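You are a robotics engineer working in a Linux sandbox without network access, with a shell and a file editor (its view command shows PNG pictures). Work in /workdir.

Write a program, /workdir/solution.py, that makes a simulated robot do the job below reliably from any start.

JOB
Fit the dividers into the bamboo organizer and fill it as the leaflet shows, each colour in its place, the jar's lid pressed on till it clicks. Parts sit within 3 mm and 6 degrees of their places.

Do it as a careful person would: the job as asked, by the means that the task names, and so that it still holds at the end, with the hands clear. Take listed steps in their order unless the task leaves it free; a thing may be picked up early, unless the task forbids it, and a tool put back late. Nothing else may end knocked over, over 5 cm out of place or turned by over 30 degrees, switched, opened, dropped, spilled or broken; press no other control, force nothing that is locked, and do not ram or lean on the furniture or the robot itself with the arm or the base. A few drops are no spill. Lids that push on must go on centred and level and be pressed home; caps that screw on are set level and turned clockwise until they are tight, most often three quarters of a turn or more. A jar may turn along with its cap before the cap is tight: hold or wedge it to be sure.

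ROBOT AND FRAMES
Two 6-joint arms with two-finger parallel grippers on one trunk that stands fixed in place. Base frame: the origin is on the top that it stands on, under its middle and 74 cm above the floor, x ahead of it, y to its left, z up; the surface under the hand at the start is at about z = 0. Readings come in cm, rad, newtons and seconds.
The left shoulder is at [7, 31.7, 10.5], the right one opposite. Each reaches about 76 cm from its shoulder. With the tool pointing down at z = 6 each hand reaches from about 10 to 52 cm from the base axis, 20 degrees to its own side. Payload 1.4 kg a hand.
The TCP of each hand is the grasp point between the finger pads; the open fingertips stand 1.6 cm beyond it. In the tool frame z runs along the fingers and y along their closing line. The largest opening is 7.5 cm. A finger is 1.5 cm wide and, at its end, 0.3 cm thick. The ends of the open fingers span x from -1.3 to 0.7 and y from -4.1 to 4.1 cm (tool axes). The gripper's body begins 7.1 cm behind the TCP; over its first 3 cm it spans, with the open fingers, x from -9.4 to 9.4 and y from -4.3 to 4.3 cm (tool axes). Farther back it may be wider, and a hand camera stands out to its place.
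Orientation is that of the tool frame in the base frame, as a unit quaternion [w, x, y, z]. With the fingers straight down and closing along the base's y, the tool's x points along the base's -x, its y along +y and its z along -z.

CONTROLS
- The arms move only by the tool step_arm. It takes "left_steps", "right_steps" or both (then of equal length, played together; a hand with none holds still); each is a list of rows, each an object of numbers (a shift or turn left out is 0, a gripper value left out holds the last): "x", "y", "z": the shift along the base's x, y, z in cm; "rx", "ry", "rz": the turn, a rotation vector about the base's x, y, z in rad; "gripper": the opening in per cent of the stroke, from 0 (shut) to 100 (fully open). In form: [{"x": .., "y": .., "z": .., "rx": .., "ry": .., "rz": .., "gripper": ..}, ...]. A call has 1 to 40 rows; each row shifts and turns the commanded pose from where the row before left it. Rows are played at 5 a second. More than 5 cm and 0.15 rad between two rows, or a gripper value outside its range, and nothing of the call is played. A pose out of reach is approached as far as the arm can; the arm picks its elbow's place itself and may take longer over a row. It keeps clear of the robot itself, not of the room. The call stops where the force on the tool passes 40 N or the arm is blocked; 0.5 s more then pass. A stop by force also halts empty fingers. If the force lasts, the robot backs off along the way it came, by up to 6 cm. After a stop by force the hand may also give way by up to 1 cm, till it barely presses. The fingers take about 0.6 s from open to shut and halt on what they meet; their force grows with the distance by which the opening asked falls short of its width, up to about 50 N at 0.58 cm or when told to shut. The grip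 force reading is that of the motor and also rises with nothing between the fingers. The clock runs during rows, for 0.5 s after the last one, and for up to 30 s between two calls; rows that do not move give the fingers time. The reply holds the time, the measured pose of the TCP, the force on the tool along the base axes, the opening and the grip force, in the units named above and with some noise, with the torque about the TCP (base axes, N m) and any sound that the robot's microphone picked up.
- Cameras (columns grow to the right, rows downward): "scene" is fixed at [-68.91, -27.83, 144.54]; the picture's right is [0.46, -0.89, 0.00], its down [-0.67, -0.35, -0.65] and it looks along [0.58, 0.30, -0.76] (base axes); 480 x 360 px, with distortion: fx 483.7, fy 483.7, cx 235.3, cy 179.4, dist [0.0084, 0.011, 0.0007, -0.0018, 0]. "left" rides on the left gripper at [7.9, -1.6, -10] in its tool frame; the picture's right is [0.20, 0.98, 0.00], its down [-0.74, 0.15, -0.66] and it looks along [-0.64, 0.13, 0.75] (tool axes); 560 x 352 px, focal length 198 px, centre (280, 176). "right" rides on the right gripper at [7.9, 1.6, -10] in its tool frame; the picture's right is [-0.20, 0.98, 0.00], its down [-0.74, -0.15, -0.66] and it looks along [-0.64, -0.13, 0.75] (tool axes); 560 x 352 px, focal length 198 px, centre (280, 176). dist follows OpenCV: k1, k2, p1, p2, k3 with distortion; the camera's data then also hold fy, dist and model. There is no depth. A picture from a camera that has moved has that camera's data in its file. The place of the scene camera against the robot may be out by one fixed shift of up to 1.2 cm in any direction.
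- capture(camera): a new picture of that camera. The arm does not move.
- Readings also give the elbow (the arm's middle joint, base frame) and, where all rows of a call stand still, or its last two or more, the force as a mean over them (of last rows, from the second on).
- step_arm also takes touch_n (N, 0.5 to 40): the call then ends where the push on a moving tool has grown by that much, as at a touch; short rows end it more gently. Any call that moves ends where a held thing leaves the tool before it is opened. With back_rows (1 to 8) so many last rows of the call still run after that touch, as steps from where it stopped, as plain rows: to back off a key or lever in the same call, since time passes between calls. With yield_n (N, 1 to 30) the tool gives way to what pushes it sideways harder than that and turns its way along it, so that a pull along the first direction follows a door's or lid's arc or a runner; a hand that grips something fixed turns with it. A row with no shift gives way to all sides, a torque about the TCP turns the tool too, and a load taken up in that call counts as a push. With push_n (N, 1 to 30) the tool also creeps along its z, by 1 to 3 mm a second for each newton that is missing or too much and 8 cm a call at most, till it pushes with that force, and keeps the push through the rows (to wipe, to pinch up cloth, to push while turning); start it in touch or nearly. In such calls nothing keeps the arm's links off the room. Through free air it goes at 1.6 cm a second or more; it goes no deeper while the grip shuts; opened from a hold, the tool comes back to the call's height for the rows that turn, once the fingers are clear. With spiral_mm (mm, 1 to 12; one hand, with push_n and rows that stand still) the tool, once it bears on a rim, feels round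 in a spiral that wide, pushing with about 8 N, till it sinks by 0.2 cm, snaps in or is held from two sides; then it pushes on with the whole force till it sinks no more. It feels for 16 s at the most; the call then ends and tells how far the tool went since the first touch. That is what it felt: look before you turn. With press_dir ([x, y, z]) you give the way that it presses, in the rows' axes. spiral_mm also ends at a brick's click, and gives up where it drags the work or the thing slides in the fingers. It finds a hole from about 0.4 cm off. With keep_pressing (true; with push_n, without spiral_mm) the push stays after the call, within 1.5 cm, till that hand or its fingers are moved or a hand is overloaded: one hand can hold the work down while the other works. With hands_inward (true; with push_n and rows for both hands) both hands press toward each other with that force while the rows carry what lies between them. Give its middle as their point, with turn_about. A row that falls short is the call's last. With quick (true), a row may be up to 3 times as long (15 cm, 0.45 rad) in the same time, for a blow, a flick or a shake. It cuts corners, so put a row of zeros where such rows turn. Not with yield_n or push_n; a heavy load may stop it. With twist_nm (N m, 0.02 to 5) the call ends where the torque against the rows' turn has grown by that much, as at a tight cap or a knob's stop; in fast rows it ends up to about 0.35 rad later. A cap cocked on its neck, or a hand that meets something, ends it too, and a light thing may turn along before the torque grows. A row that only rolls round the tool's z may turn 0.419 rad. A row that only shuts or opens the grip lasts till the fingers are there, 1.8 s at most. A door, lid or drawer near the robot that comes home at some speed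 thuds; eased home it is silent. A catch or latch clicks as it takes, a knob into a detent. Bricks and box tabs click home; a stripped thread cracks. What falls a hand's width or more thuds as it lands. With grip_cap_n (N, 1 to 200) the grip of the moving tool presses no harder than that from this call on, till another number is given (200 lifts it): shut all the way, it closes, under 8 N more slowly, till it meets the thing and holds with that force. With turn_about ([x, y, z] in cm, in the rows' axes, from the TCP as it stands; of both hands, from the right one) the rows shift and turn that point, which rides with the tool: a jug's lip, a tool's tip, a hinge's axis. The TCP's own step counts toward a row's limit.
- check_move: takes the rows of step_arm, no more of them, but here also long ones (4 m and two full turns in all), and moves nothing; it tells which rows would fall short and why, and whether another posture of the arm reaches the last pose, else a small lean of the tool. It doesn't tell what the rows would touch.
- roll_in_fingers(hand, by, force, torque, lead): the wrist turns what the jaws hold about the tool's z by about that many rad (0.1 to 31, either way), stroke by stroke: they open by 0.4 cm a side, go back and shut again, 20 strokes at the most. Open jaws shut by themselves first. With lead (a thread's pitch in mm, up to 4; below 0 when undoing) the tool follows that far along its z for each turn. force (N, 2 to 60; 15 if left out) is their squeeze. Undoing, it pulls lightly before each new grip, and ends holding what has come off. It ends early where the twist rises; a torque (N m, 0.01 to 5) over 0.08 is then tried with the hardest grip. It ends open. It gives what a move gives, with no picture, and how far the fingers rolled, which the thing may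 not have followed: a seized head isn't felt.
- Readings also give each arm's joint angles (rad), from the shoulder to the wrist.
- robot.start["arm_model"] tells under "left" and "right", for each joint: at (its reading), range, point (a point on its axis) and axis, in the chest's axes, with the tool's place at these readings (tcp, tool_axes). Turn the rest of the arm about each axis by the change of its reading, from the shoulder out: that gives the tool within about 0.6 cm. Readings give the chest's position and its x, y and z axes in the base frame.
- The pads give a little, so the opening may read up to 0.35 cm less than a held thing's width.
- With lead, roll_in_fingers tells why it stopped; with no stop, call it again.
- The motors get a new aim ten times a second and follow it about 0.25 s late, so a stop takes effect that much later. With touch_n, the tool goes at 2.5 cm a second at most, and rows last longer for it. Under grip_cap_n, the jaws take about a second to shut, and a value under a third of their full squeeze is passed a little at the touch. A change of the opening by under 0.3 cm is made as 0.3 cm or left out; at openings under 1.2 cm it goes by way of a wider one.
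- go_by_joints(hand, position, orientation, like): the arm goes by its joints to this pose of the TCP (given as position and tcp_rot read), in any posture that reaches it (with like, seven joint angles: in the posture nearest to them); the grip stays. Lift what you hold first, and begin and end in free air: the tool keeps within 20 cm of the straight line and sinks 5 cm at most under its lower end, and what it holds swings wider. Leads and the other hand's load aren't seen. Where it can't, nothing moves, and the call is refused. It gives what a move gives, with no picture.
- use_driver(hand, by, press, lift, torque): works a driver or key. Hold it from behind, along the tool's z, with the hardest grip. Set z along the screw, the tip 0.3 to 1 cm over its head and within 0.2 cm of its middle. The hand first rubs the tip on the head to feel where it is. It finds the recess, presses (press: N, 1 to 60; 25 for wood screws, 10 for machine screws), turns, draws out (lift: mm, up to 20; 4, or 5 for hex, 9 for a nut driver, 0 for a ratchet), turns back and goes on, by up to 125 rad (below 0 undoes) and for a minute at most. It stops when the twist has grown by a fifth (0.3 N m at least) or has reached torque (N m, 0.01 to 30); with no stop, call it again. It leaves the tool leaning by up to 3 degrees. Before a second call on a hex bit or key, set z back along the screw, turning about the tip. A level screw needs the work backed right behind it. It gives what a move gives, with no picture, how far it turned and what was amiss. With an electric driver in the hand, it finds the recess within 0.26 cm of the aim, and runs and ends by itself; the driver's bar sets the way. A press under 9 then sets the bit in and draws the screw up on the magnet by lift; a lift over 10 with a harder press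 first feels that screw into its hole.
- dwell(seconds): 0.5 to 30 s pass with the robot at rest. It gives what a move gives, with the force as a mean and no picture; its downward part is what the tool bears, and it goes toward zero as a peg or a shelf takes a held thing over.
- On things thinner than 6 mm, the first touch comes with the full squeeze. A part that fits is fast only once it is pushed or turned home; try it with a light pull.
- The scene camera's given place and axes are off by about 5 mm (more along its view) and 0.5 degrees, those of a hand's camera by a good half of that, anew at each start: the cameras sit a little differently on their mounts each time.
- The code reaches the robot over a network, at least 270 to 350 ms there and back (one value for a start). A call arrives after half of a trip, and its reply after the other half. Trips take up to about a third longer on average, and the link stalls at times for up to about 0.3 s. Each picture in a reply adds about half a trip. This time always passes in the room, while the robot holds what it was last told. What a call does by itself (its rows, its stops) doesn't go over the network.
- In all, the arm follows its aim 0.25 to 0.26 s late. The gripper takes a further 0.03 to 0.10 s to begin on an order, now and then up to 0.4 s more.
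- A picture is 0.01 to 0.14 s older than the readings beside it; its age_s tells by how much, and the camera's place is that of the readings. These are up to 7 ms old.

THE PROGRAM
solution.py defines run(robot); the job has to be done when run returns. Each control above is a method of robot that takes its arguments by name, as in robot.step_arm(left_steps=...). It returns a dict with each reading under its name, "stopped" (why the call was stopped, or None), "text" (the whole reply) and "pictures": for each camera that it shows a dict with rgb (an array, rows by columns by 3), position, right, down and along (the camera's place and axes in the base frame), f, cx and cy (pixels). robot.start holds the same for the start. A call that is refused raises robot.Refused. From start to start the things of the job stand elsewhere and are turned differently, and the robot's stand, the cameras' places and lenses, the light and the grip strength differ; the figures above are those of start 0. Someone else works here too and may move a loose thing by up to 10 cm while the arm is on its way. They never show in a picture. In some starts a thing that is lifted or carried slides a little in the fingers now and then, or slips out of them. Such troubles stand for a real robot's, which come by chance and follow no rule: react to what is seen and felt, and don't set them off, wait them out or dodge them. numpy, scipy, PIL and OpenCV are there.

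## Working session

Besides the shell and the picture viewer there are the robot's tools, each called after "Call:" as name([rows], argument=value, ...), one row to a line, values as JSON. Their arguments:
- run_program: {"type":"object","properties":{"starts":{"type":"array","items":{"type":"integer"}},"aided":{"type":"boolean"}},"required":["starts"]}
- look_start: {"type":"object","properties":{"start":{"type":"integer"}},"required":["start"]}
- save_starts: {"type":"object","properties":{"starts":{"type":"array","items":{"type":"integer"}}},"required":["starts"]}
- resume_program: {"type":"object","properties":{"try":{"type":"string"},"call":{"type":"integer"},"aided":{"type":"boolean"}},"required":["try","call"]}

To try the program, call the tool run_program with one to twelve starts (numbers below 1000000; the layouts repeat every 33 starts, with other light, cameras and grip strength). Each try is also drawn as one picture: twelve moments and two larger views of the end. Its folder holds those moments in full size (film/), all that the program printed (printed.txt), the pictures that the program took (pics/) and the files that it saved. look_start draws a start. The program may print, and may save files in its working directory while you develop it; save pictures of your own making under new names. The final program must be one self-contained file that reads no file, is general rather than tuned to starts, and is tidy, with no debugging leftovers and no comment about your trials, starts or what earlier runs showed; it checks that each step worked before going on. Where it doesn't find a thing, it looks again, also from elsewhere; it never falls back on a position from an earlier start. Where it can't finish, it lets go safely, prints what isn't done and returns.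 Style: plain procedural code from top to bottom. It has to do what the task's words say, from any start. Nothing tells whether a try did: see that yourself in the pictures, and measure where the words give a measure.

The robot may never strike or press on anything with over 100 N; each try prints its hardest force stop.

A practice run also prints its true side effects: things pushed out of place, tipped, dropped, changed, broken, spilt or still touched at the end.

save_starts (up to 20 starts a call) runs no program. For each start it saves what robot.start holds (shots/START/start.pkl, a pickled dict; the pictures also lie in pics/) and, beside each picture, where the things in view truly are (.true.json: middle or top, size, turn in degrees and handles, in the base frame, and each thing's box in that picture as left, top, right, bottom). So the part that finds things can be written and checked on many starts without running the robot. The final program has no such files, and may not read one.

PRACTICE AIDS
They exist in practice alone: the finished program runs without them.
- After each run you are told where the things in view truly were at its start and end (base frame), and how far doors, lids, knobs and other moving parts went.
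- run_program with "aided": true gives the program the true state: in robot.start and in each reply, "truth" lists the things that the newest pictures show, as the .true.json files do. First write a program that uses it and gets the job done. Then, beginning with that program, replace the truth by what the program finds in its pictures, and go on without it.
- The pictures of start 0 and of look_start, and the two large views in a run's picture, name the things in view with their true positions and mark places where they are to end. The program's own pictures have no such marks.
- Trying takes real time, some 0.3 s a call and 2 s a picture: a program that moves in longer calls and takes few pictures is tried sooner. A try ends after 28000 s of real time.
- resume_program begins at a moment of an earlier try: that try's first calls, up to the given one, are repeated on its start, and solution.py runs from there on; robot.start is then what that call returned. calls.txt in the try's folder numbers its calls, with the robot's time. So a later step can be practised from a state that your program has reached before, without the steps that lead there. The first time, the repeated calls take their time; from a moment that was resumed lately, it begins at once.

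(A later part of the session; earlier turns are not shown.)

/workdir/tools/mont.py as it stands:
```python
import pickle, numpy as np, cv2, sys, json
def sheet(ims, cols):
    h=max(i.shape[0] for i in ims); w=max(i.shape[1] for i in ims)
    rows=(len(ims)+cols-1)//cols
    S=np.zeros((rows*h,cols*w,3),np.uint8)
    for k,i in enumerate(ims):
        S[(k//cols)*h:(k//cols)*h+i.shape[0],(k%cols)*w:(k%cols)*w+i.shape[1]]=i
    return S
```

View /workdir/v/s0.png

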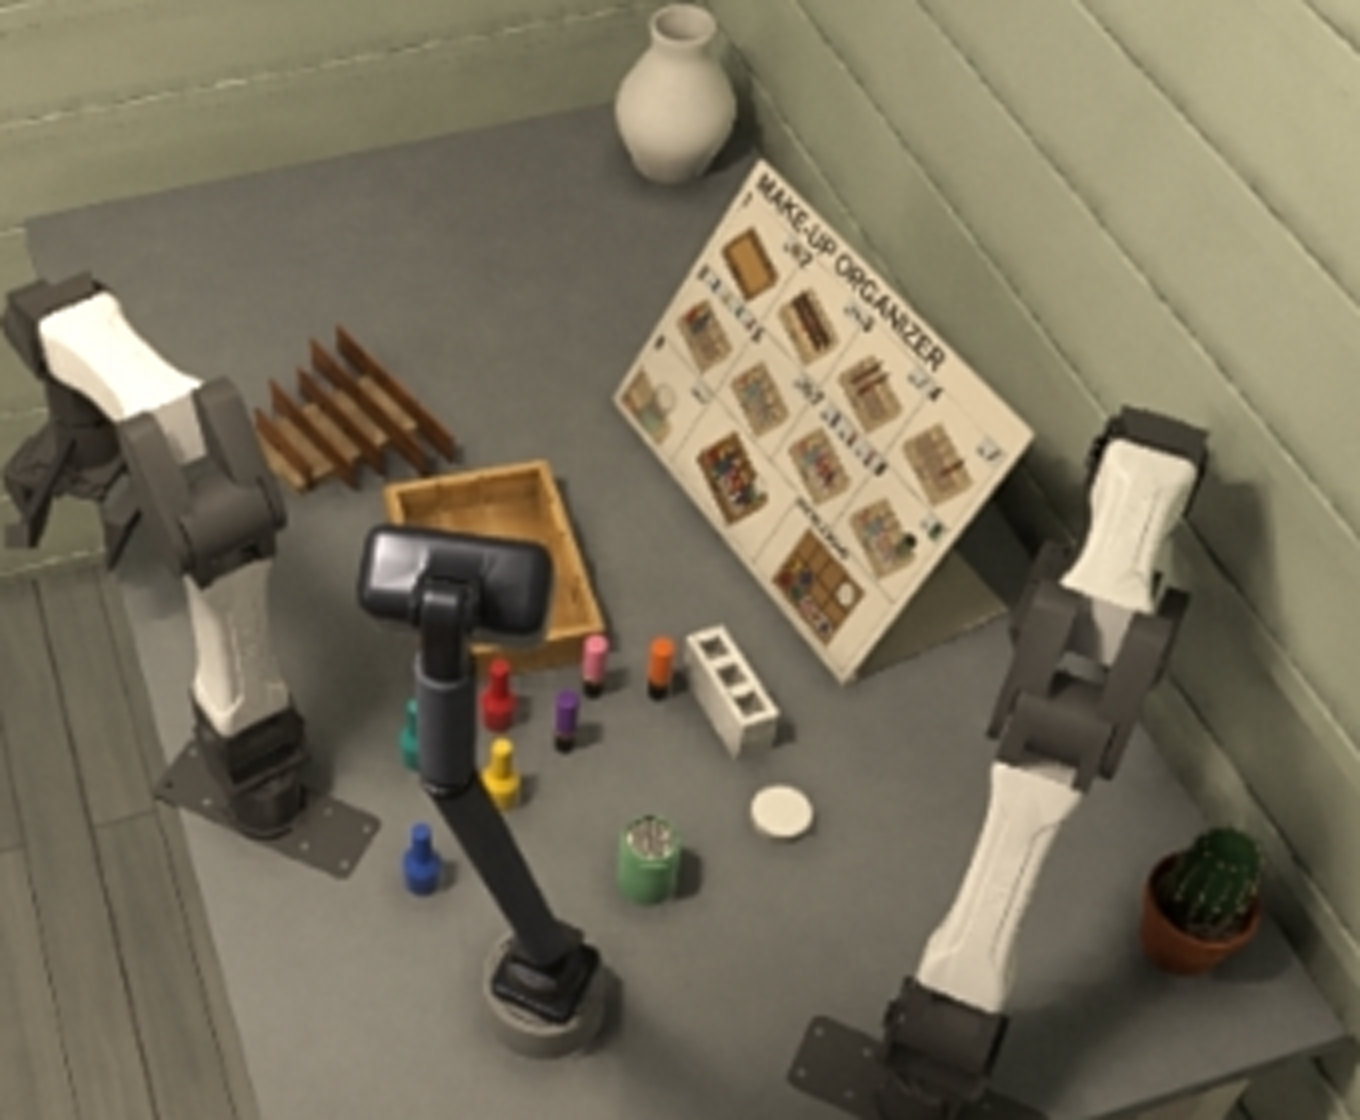

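View /workdir/v/scenes0.png

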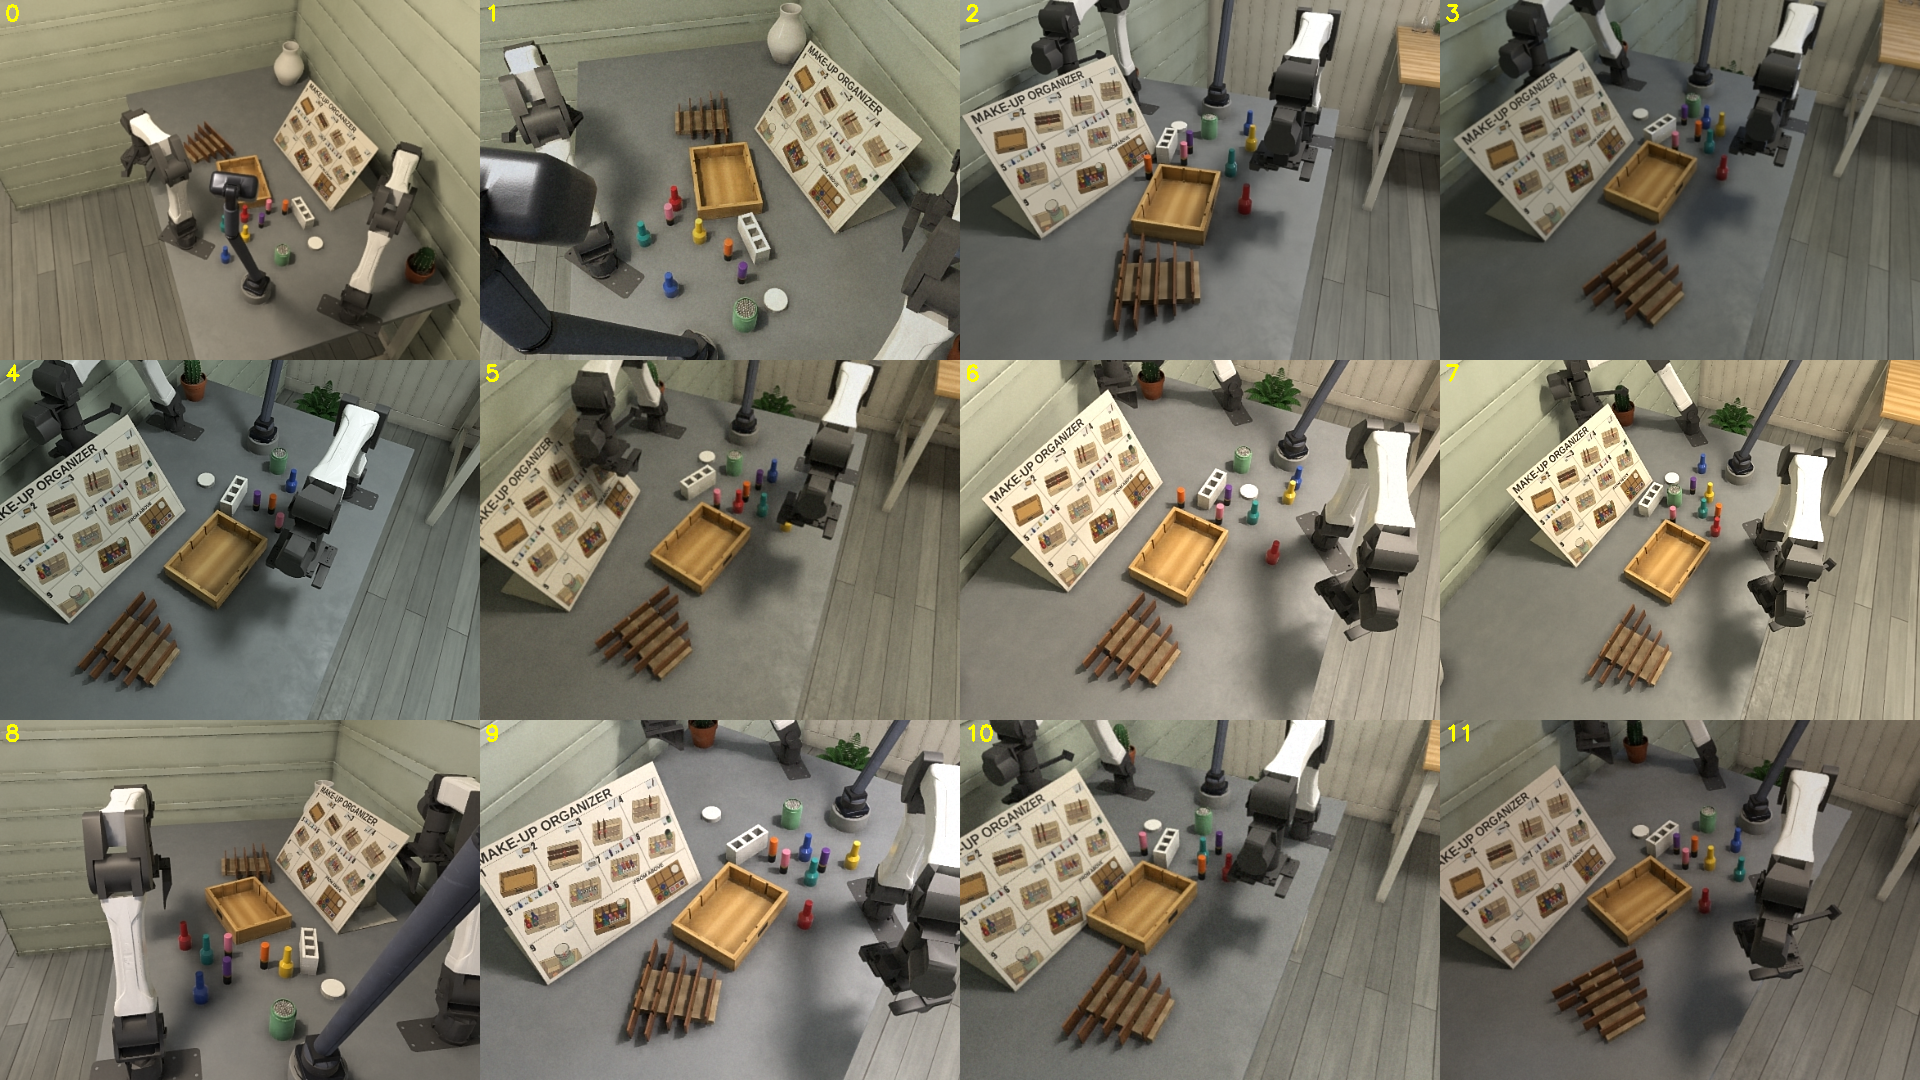

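View /workdir/v/scenes1.png

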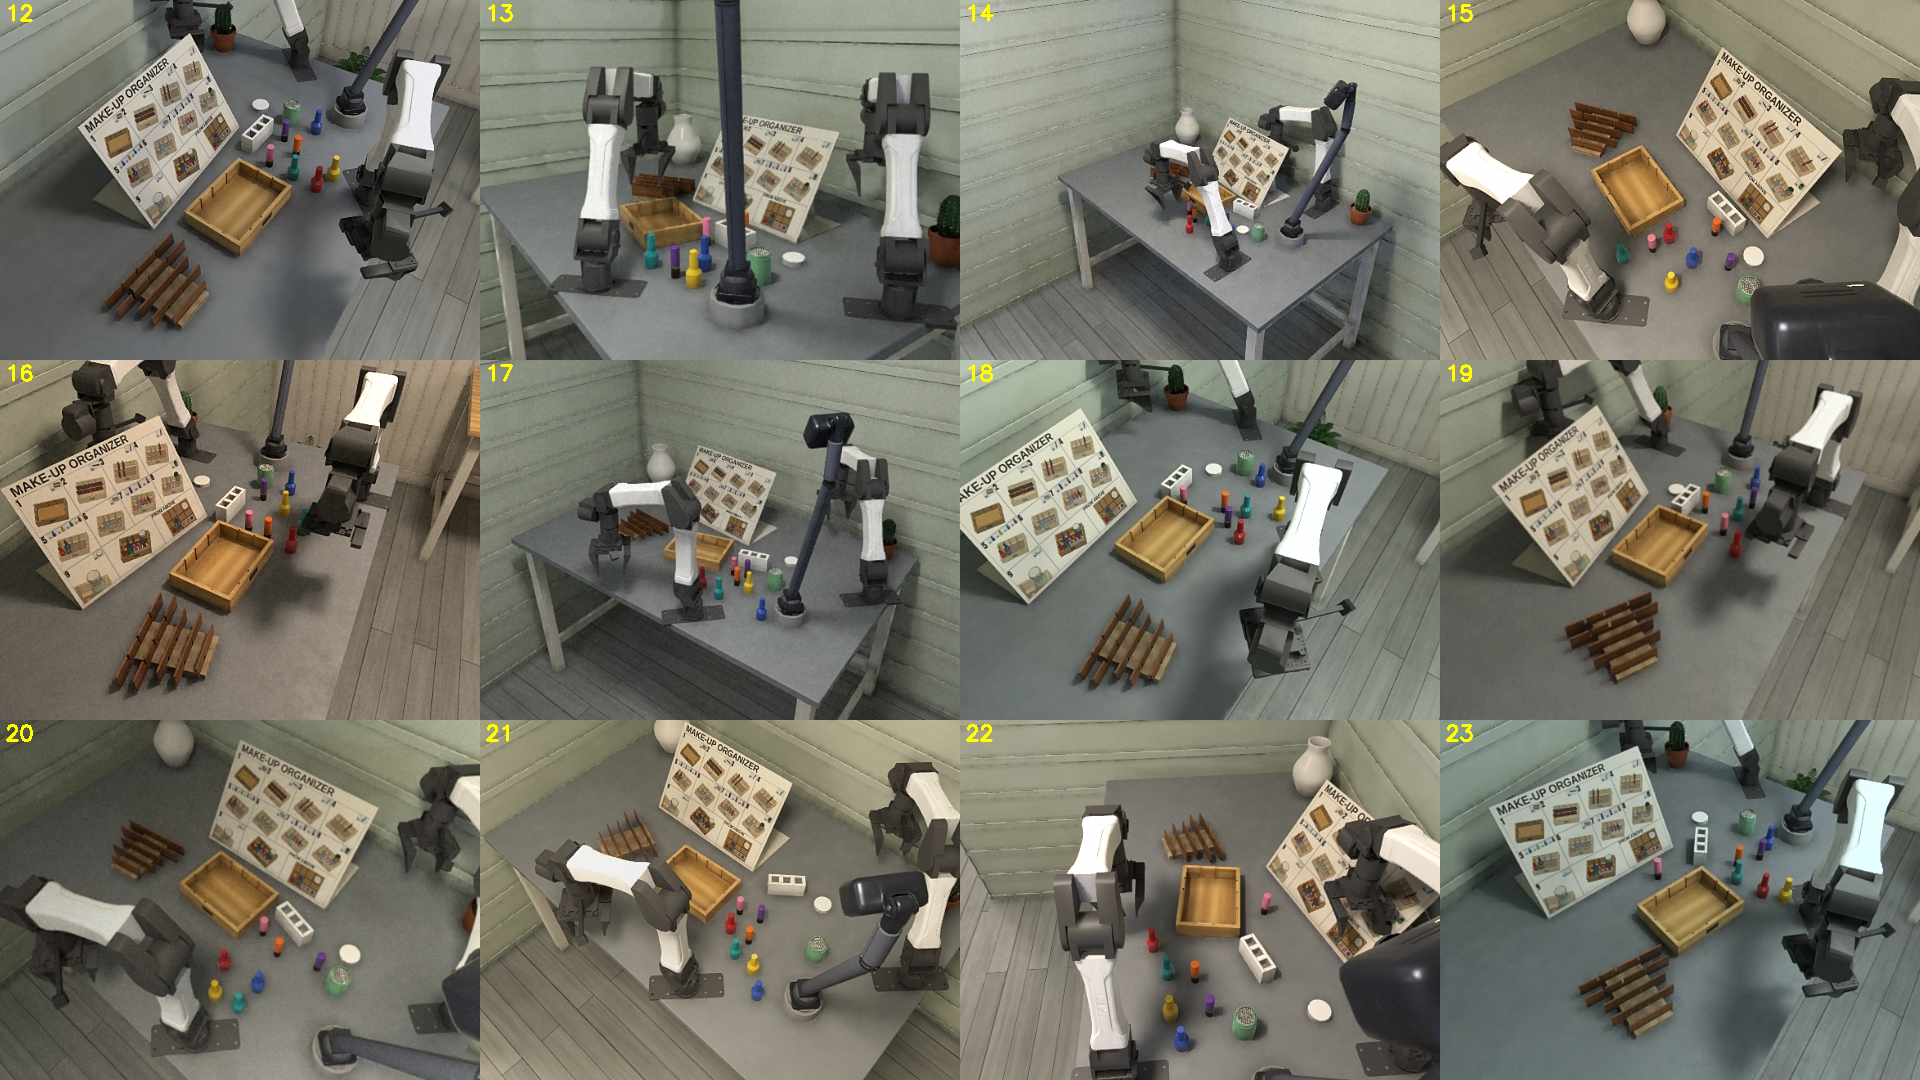

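View /workdir/v/scenes2.png

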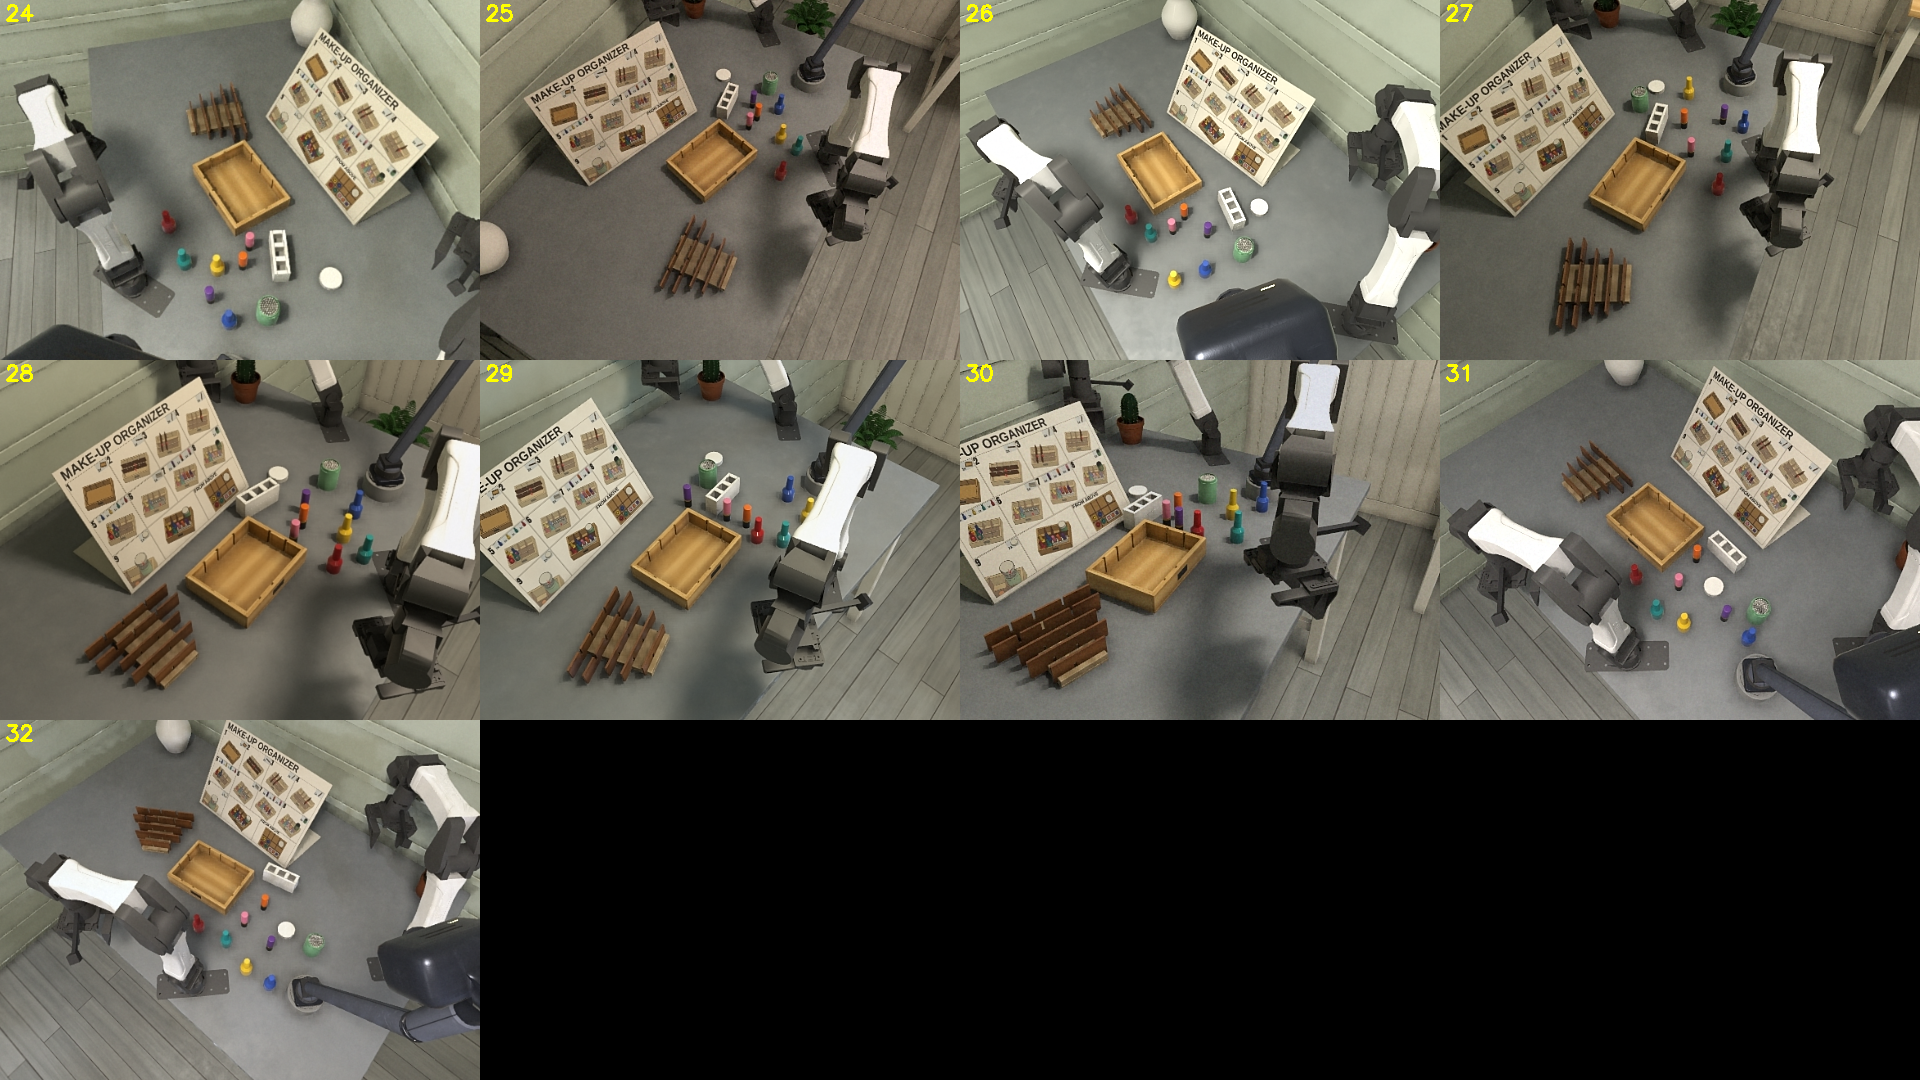

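```bash
cd /workdir; python3 - <<'E'
import json,pickle,glob
for s in range(33):
    seen={}
    for c in ['scene','left','right']:
        for x in json.load(open(f'/workdir/shots/{s}/pics/000_{c}.true.json'))['things']:
            if x['name'] not in ['bamboo organizer','lipstick stand','jar lid','cotton swab jar'] and 'divider' not in x['name'] and 'polish' not in x['name'] and 'lipstick' not in x['name'] or 'rack' in x['name']:
                seen[x['name']]=x
    for k,v in seen.items(): print(s,v)
E
```

```text
4 {'name': 'leaflet', 'centre': [54.9, -19.4, 13.3], 'size': [42.0, 19.3, 26.5], 'yaw': 172.0, 'tilt': 0, 'foot_top_z': [0.0, 26.5], 'box': [293, 0, 560, 352]}
4 {'name': 'divider rack', 'centre': [74.1, 5.1, 0.9], 'size': [9.0, 16.4, 1.7], 'yaw': 175.0, 'tilt': 0, 'foot_top_z': [0.0, 1.7]}
10 {'name': 'leaflet', 'centre': [60.9, -16.1, 13.3], 'size': [42.0, 19.3, 26.5], 'yaw': 174.0, 'tilt': 0, 'foot_top_z': [0.0, 26.5], 'box': [317, 65, 560, 352]}
10 {'name': 'divider rack', 'centre': [76.4, 13.7, 0.9], 'size': [9.0, 16.4, 1.7], 'yaw': 180.0, 'tilt': 0, 'foot_top_z': [0.0, 1.7]}
13 {'name': 'cactus', 'centre': [29.3, -44.9, 8.1], 'size': [9.0, 8.8, 16.1], 'yaw': -135.0, 'tilt': 0, 'foot_top_z': [0.0, 16.1], 'box': [0, 0, 138, 86]}
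14 {'name': 'leaflet', 'centre': [43.5, -19.8, 13.3], 'size': [42.0, 19.3, 26.5], 'yaw': 173.0, 'tilt': 0, 'foot_top_z': [0.0, 26.5], 'box': [290, 0, 560, 352]}
14 {'name': 'cactus', 'centre': [-11.0, -32.5, 8.1], 'size': [9.0, 8.8, 16.1], 'yaw': -180.0, 'tilt': 0, 'foot_top_z': [0.0, 16.1]}
19 {'name': 'leaflet', 'centre': [54.3, -22.5, 13.3], 'size': [42.0, 19.3, 26.5], 'yaw': -171.0, 'tilt': 0, 'foot_top_z': [0.0, 26.5], 'box': [326, 0, 560, 352]}
```

```bash
cd /workdir; python3 - <<'E'
import pickle,numpy as np
d=pickle.load(open('shots/0/start.pkl','rb'))
p=d['pictures']['scene']
def bp(u,v,z):
    r=p['right']*(u-p['cx'])/p['f']+p['down']*(v-p['cy'])/p['f']+p['along']
    return p['position']+r*(z-p['position'][2])/r[2]
for u,v,z in [(615,400,0),(848,682,0),(760,160,26.5),(1033,435,26.5),(1005,610,0),(545,1000,0)]:
    print(bp(120+u/4,40+v/4,z))
E
cat > solution.py <<'E'
import numpy as np, cv2, pickle, os, sys
from scipy.spatial.transform import Rotation as Rot

def qR(q):
    return Rot.from_quat([q[1],q[2],q[3],q[0]]).as_matrix()
DOWN=np.diag([-1.,1,-1])
def Rz(a): return Rot.from_rotvec([0,0,a]).as_matrix()
def Ry(a): return Rot.from_rotvec([0,a,0]).as_matrix()

def run(robot):
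    print(os.getcwd(), os.listdir('.'), sys.version)
    print([a for a in dir(robot) if not a.startswith('_')])
    st={'r':robot.start}
    cmd={'p':np.array(robot.start['left_position']),'R':qR(robot.start['left_tcp_rot'])}
    log=[]
    def go(p,R,g=None):
        p=np.array(p,float)
        dp=p-cmd['p']; dr=Rot.from_matrix(R@cmd['R'].T).as_rotvec()
        n=int(max(1,np.ceil(np.linalg.norm(dp)/3),np.ceil(np.linalg.norm(dr)/0.12)))
        row=dict(x=dp[0]/n,y=dp[1]/n,z=dp[2]/n,rx=dr[0]/n,ry=dr[1]/n,rz=dr[2]/n)
        if g is not None: row['gripper']=g
        r=robot.step_arm(left_steps=[row]*n+[{},{}])
        cmd['p']=p; cmd['R']=R
        print('go',p.round(2),'->',r['left_position'],np.degrees(Rot.from_matrix(qR(r['left_tcp_rot'])@R.T).as_rotvec()).round(2),r['stopped'],r['left_contact_force'],r['left_joint angles'],list(r.get('pictures',{})))
        st['r']=r
        return r
    def snap():
        c=robot.capture(camera='left')
        log.append(c)
        return c
    r=go([15.86,53.92,25],DOWN)
    print(r['text'])
    r=go([30,35,25],Rz(np.radians(-30))@DOWN)
    c=snap(); print(c['text']); print(c.keys())
    a=np.radians(-45)
    for pp in [[40,22,25],[38,12,24],[50,24,24],[46,16,26],[38,8,18],[47,16,18],[55,24,18]]:
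        go(pp,Rz(a)@Ry(np.radians(0))@DOWN); snap()
    go([42,25,22],Rz(a)@DOWN)
    for pp in [[40,22,14],[44,18,12]]:
        go(pp,Rz(a)@DOWN); snap()
    go([42,25,22],Rz(a)@DOWN)
    go([42,25,14],Rz(np.radians(40))@DOWN); snap()
    go([50,47,14],Rz(np.radians(64))@DOWN); snap()
    go([50,47,14],Rz(np.radians(-26))@DOWN); snap()
    go([30,10,20],Rz(np.radians(-45))@DOWN); snap()
    go([22,0,20],Rz(np.radians(-60))@DOWN); snap()
    pickle.dump(log,open('log.pkl','wb'))
E
```

```text
[67.73103773 25.0281525   0.        ]
[43.90097885 -9.70394015  0.        ]
[79.33440606 16.57507745 26.5       ]
[ 55.2460588  -17.88679355  26.5       ]
[ 59.04420143 -20.09189551   0.        ]
[1.49969796 1.08354211 0.        ]
```

```bash
cd /workdir; sed -i 's/a=np.radians(-45)/a=np.radians(-35)/' solution.py
```

```text
(no output)
```

Call:
run_program(starts=[0], aided=true)

```text
start 0: the program ran to its end; ended at 48 s after 33 calls; force stops 0; side effects: none; picture: runs/004_start0/film.png
truly, at the start (base frame, cm): bamboo organizer middle [37.6, 23.8, 2.3], turned -140.0 degrees; long divider middle [54.5, 43.6, 2.5], turned -116.0 degrees; long divider middle [51.4, 45.1, 2.5], turned -116.0 degrees; cross divider middle [48.4, 46.6, 2.5], turned -116.0 degrees; cross divider middle [45.3, 48.2, 2.5], turned -116.0 degrees; short divider middle [42.3, 49.7, 2.5], turned -116.0 degrees; red nail polish middle [23.8, 16.1, 4.0], turned -125.0 degrees; teal nail polish middle [16.8, 20.5, 4.0], turned -149.0 degrees; yellow nail polish middle [16.3, 12.1, 4.0], turned -99.0 degrees; blue nail polish middle [5.7, 14.2, 4.0], turned -109.0 degrees; lipstick stand middle [34.3, -2.1, 2.7], turned -130.0 degrees; pink lipstick middle [30.7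, 9.7, 3.6], turned -105.0 degrees; orange lipstick middle [33.2, 4.3, 3.6], turned -163.0 degrees; purple lipstick middle [24.0, 9.4, 3.6], turned -108.0 degrees; cotton swab jar middle [14.4, -2.9, 3.5], turned -101.0 degrees; jar lid middle [25.6, -10.8, 0.7], turned -157.0 degrees
truly, at the end (base frame, cm): bamboo organizer middle [36.3, 37.4, 2.3], turned -162.0 degrees; long divider middle [58.3, 47.4, 2.5], turned -151.0 degrees; long divider middle [56.8, 50.4, 2.5], turned -151.0 degrees; cross divider middle [52.7, 52.1, 2.5], turned -151.0 degrees; cross divider middle [49.2, 53.9, 2.5], turned -153.0 degrees; short divider middle [46.9, 56.3, 2.5], turned -151.0 degrees; red nail polish middle [23.8, 16.1, 4.0], turned -125.0 degrees; teal nail polish middle [16.8, 20.5, 4.0], turned -149.0 degrees; yellow nail polish middle [16.3, 12.1, 4.0], turned -99.0 degrees; blue nail polish middle [5.7, 14.2, 4.0], turned -109.0 degrees; lipstick stand middle [34.3, -2.1, 2.7], turned -130.0 degrees; pink lipstick middle [30.7, 9.7, 3.6], turned -105.0 degrees; orange lipstick middle [33.2, 4.3, 3.6], turned -163.0 degrees; purple lipstick middle [24.0, 9.4, 3.6], turned -108.0 degrees; cotton swab jar middle [14.4, -2.9, 3.5], turned -101.0 degrees; jar lid middle [25.6, -10.8, 0.7], turned -157.0 degrees
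ut the tool's z of: [0.873, -3.316]
chest position: [0.01, 0.01, 10.51]
chest axes: [[1.0, 0.0, 0.0], [0.0, 1.0, 0.0], [0.0, 0.0, 1.0]]
go [30. 35. 25.] -> [30.0, 35.03, 17.74] [ 0.11 -0.03  0.09] None [-1.0, -0.6, -0.6] [-0.101, 0.045, 0.0, 1.571, 1.524, 1.573, -0.623] []
taken
dict_keys(['stopped', 'text', 'taken', 'truth', 'pictures'])
go [40. 22. 25.] -> [35.33, 27.86, 17.28] [ 0.33 -0.47  2.01] None [-0.7, 1.1, 0.1] [0.14, 0.25, 0.0, 1.353, 1.532, 1.578, -0.435] []
go [38. 12. 24.] -> [33.23, 17.92, 16.58] [ 0.29 -0.21  2.01] None [-0.5, 0.9, -0.4] [0.44, 0.281, 0.0, 1.342, 1.517, 1.578, -0.134] []
go [50. 24. 24.] -> [37.35, 21.88, 16.31] [ 0.16 -0.65  2.84] None [-2.3, 1.5, -0.5] [0.293, 0.377, 0.0, 1.222, 1.532, 1.578, -0.269] []
go [46. 16. 26.] -> [36.99, 20.85, 16.36] [ 0.16 -0.65  2.12] None [-0.9, -0.4, -0.1] [0.325, 0.374, 0.0, 1.222, 1.534, 1.578, -0.251] []
go [38.  8. 18.] -> [28.62, 12.86, 8.07] [ 0.15 -0.29  2.01] None [0.8, -0.7, 1.6] [0.641, 0.222, 0.0, 1.754, 1.162, 1.576, 0.065] []
go [47. 16. 18.] -> [37.78, 21.04, 8.45] [ 0.09 -1.23  2.7 ] None [-1.1, 1.3, -0.9] [0.312, 0.375, 0.0, 1.538, 1.21, 1.58, -0.253] []
go [55. 24. 18.] -> [45.71, 29.04, 8.52] [ 0.31 -1.3   2.73] None [-1.8, -0.7, -0.2] [0.08, 0.642, 0.0, 1.131, 1.347, 1.58, -0.483] []
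go [42. 25. 22.] -> [32.79, 30.1, 12.47] [ 0.35 -1.19  2.59] None [1.1, 0.1, -0.3] [0.079, 0.108, 0.0, 1.71, 1.302, 1.58, -0.487] []
go [40. 22. 14.] -> [30.79, 27.61, 5.29] [ 2.89 -1.87  2.23] None [-0.6, -4.9, 25.5] [0.199, 0.087, 0.0, 2.026, 1.007, 1.627, -0.374] []
go [44. 18. 12.] -> [31.38, 26.99, 5.01] [13.44  5.16  2.32] None [-3.4, 0.2, 32.5] [0.29, 0.281, 0.0, 1.868, 1.152, 1.766, -0.264] []
go [42. 25. 22.] -> [32.54, 29.79, 12.36] [ 0.52 -1.01  2.7 ] None [0.5, 0.0, -0.2] [0.091, 0.105, 0.0, 1.719, 1.3, 1.581, -0.475] []
go [42. 25. 14.] -> [32.64, 29.9, 4.41] [0.72 0.02 1.94] None [0.3, -0.2, 0.8] [-0.087, 0.159, 0.0, 1.979, 1.004, 1.583, 0.644] []
go [50. 47. 14.] -> [40.35, 51.26, 4.68] [-0.75  0.34  1.76] None [-2.2, -2.4, 2.5] [-0.613, 0.712, 0.0, 1.171, 1.271, 1.564, 0.536] []
go [50. 47. 14.] -> [40.96, 51.92, 4.28] [ 0.47 -1.52  3.74] None [1.3, 0.8, -0.5] [-0.48, 0.663, 0.0, 1.264, 1.187, 1.567, -0.869] []
go [30. 10. 20.] -> [20.66, 14.61, 10.57] [-0.29 -1.    2.29] None [0.9, 1.1, -1.1] [0.806, -0.07, 0.0, 1.967, 1.229, 1.581, 0.059] []
go [22.  0. 20.] -> [12.56, 4.94, 10.52] [-0.47 -1.05  2.2 ] None [-0.9, 1.4, -0.6] [1.278, 0.103, 0.0, 1.794, 1.232, 1.585, 0.271] []
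```

```bash
cd /workdir; ls runs/004_start0 runs/004_start0/pics | head -80; head -40 runs/004_start0/printed.txt; head -20 runs/004_start0/calls.txt | cut -c1-300
```

```text
runs/004_start0:
calls.txt
film
film.png
log.pkl
pics
printed.txt
solution.py

runs/004_start0/pics:
000_left.json
000_left.png
000_right.json
000_right.png
000_scene.json
000_scene.png
003_left.json
003_left.png
006_left.json
006_left.png
008_left.json
008_left.png
010_left.json
010_left.png
013_left.json
013_left.png
015_left.json
015_left.png
018_left.json
018_left.png
020_left.json
020_left.png
024_left.json
024_left.png
026_left.json
026_left.png
030_left.json
030_left.png
033_left.json
033_left.png
035_left.json
035_left.png
038_left.json
038_left.png
040_left.json
040_left.png
/workdir/runs/004_start0 ['.link', 'solution.py', 'printed.txt', 'pics'] 3.13.15 (main, Aug  5 2026, 12:25:43) [GCC 15.3.0]
['Refused', 'start']
go [15.86 53.92 25.  ] -> [16.0, 53.88, 17.92] [0.46 0.23 0.11] None [-0.3, -1.2, -1.7] [-1.025, 0.04, 0.0, 1.569, 1.527, 1.578, -1.023] []
t: 1.1
left_position: [16.0, 53.88, 17.92]
left_tcp_rot: [-0.002, -0.001, 1.0, 0.004]
left_contact_force: [-0.3, -1.2, -1.7]
left_torque: [0.03, -0.05, -0.03]
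left_opening: 7.51
left_gripper_force: 0.0
left_joint angles: [-1.025, 0.04, 0.0, 1.569, 1.527, 1.578, -1.023]
left_elbow: [7.6, 32.59, 36.9]
left hand out of reach, approached as far as the arm can: row 2 (row 2: joint 4 at its end (1 is at the shoulder); short by 1.3 cm and 0.0 rad)
right_position: [39.93, -29.7, 13.09]
right_tcp_rot: [0.004, 0.003, 1.0, 0.004]
right_contact_force: [0.1, -0.1, -0.1]
right_torque: [-0.03, 0.01, 0.02]
right_opening: 7.51
right_gripper_force: 0.1
right_joint angles: [0.003, 0.431, 0.0, 1.272, 1.429, 1.562, 0.009]
right_elbow: [19.01, -30.01, 34.51]
left joints allow a turn about the tool's z of: [0.873, -3.316]
chest position: [0.01, 0.01, 10.51]
chest axes: [[1.0, 0.0, 0.0], [0.0, 1.0, 0.0], [0.0, 0.0, 1.0]]
go [30. 35. 25.] -> [30.0, 35.03, 17.74] [ 0.11 -0.03  0.09] None [-1.0, -0.6, -0.6] [-0.101, 0.045, 0.0, 1.571, 1.524, 1.573, -0.623] []
taken
dict_keys(['stopped', 'text', 'taken', 'truth', 'pictures'])
go [40. 22. 25.] -> [35.33, 27.86, 17.28] [ 0.33 -0.47  2.01] None [-0.7, 1.1, 0.1] [0.14, 0.25, 0.0, 1.353, 1.532, 1.578, -0.435] []
go [38. 12. 24.] -> [33.23, 17.92, 16.58] [ 0.29 -0.21  2.01] None [-0.5, 0.9, -0.4] [0.44, 0.281, 0.0, 1.342, 1.517, 1.578, -0.134] []
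go [50. 24. 24.] -> [37.35, 21.88, 16.31] [ 0.16 -0.65  2.84] None [-2.3, 1.5, -0.5] [0.293, 0.377, 0.0, 1.222, 1.532, 1.578, -0.269] []
go [46. 16. 26.] -> [36.99, 20.85, 16.36] [ 0.16 -0.65  2.12] None [-0.9, -0.4, -0.1] [0.325, 0.374, 0.0, 1.222, 1.534, 1.578, -0.251] []
go [38.  8. 18.] -> [28.62, 12.86, 8.07] [ 0.15 -0.29  2.01] None [0.8, -0.7, 1.6] [0.641, 0.222, 0.0, 1.754, 1.162, 1.576, 0.065] []
go [47. 16. 18.] -> [37.78, 21.04, 8.45] [ 0.09 -1.23  2.7 ] None [-1.1, 1.3, -0.9] [0.312, 0.375, 0.0, 1.538, 1.21, 1.58, -0.253] []
go [55. 24. 18.] -> [45.71, 29.04, 8.52] [ 0.31 -1.3   2.73] None [-1.8, -0.7, -0.2] [0.08, 0.642, 0.0, 1.131, 1.347, 1.58, -0.483] []
go [42. 25. 22.] -> [32.79, 30.1, 12.47] [ 0.35 -1.19  2.59] None [1.1, 0.1, -0.3] [0.079, 0.108, 0.0, 1.71, 1.302, 1.58, -0.487] []
go [40. 22. 14.] -> [30.79, 27.61, 5.29] [ 2.89 -1.87  2.23] None [-0.6, -4.9, 25.5] [0.199, 0.087, 0.0, 2.026, 1.007, 1.627, -0.374] []
go [44. 18. 12.] -> [31.38, 26.99, 5.01] [13.44  5.16  2.32] None [-3.4, 0.2, 32.5] [0.29, 0.281, 0.0, 1.868, 1.152, 1.766, -0.264] []
go [42. 25. 22.] -> [32.54, 29.79, 12.36] [ 0.52 -1.01  2.7 ] None [0.5, 0.0, -0.2] [0.091, 0.105, 0.0, 1.719, 1.3, 1.581, -0.475] []
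go [42. 25. 14.] -> [32.64, 29.9, 4.41] [0.72 0.02 1.94] None [0.3, -0.2, 0.8] [-0.087, 0.159, 0.0, 1.979, 1.004, 1.583, 0.644] []
go [50. 47. 14.] -> [40.35, 51.26, 4.68] [-0.75  0.34  1.76] None [-2.2, -2.4, 2.5] [-0.613, 0.712, 0.0, 1.171, 1.271, 1.564, 0.536] []
1 1.1 s step_arm
2 3.9 s step_arm
3 4.3 s capture
4 6.1 s step_arm
5 6.4 s capture
6 8.6 s step_arm
7 8.9 s capture
8 10.4 s step_arm
9 10.8 s capture
10 11.9 s step_arm
11 12.2 s capture
12 14.6 s step_arm
13 15.0 s capture
14 17.4 s step_arm
15 17.6 s capture
16 19.9 s step_arm
17 20.1 s capture
18 22.5 s step_arm
19 24.4 s step_arm
20 24.7 s capture
```

View /workdir/runs/004_start0/film.png

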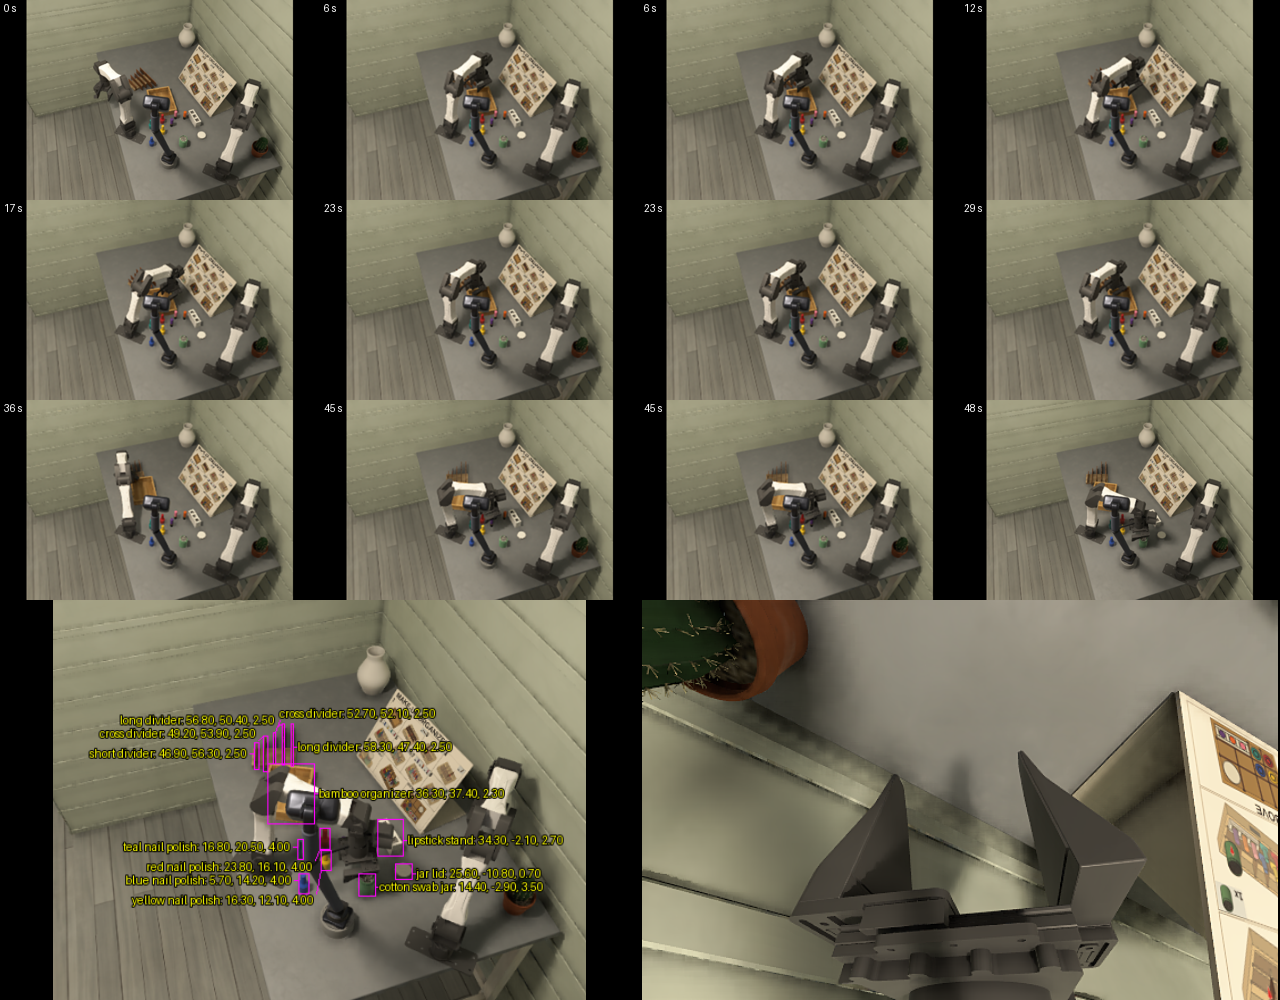

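```bash
cd /workdir; python3 -c "
import sys; sys.path.insert(0,'tools')
from mont import *
L=pickle.load(open('runs/004_start0/log.pkl','rb'))
print(L[0]['taken'], L[0]['pictures']['left'].keys())
ims=[L[i]['pictures']['left']['rgb'][::-1,::-1,::-1].copy() for i in [0,1,3,5,7,8,10,13,14]]
cv2.imwrite('v/a.png',sheet(ims,3))
"
```

```text
 dict_keys(['position', 'right', 'down', 'along', 'f', 'cx', 'cy', 'age_s', 'rgb'])
```

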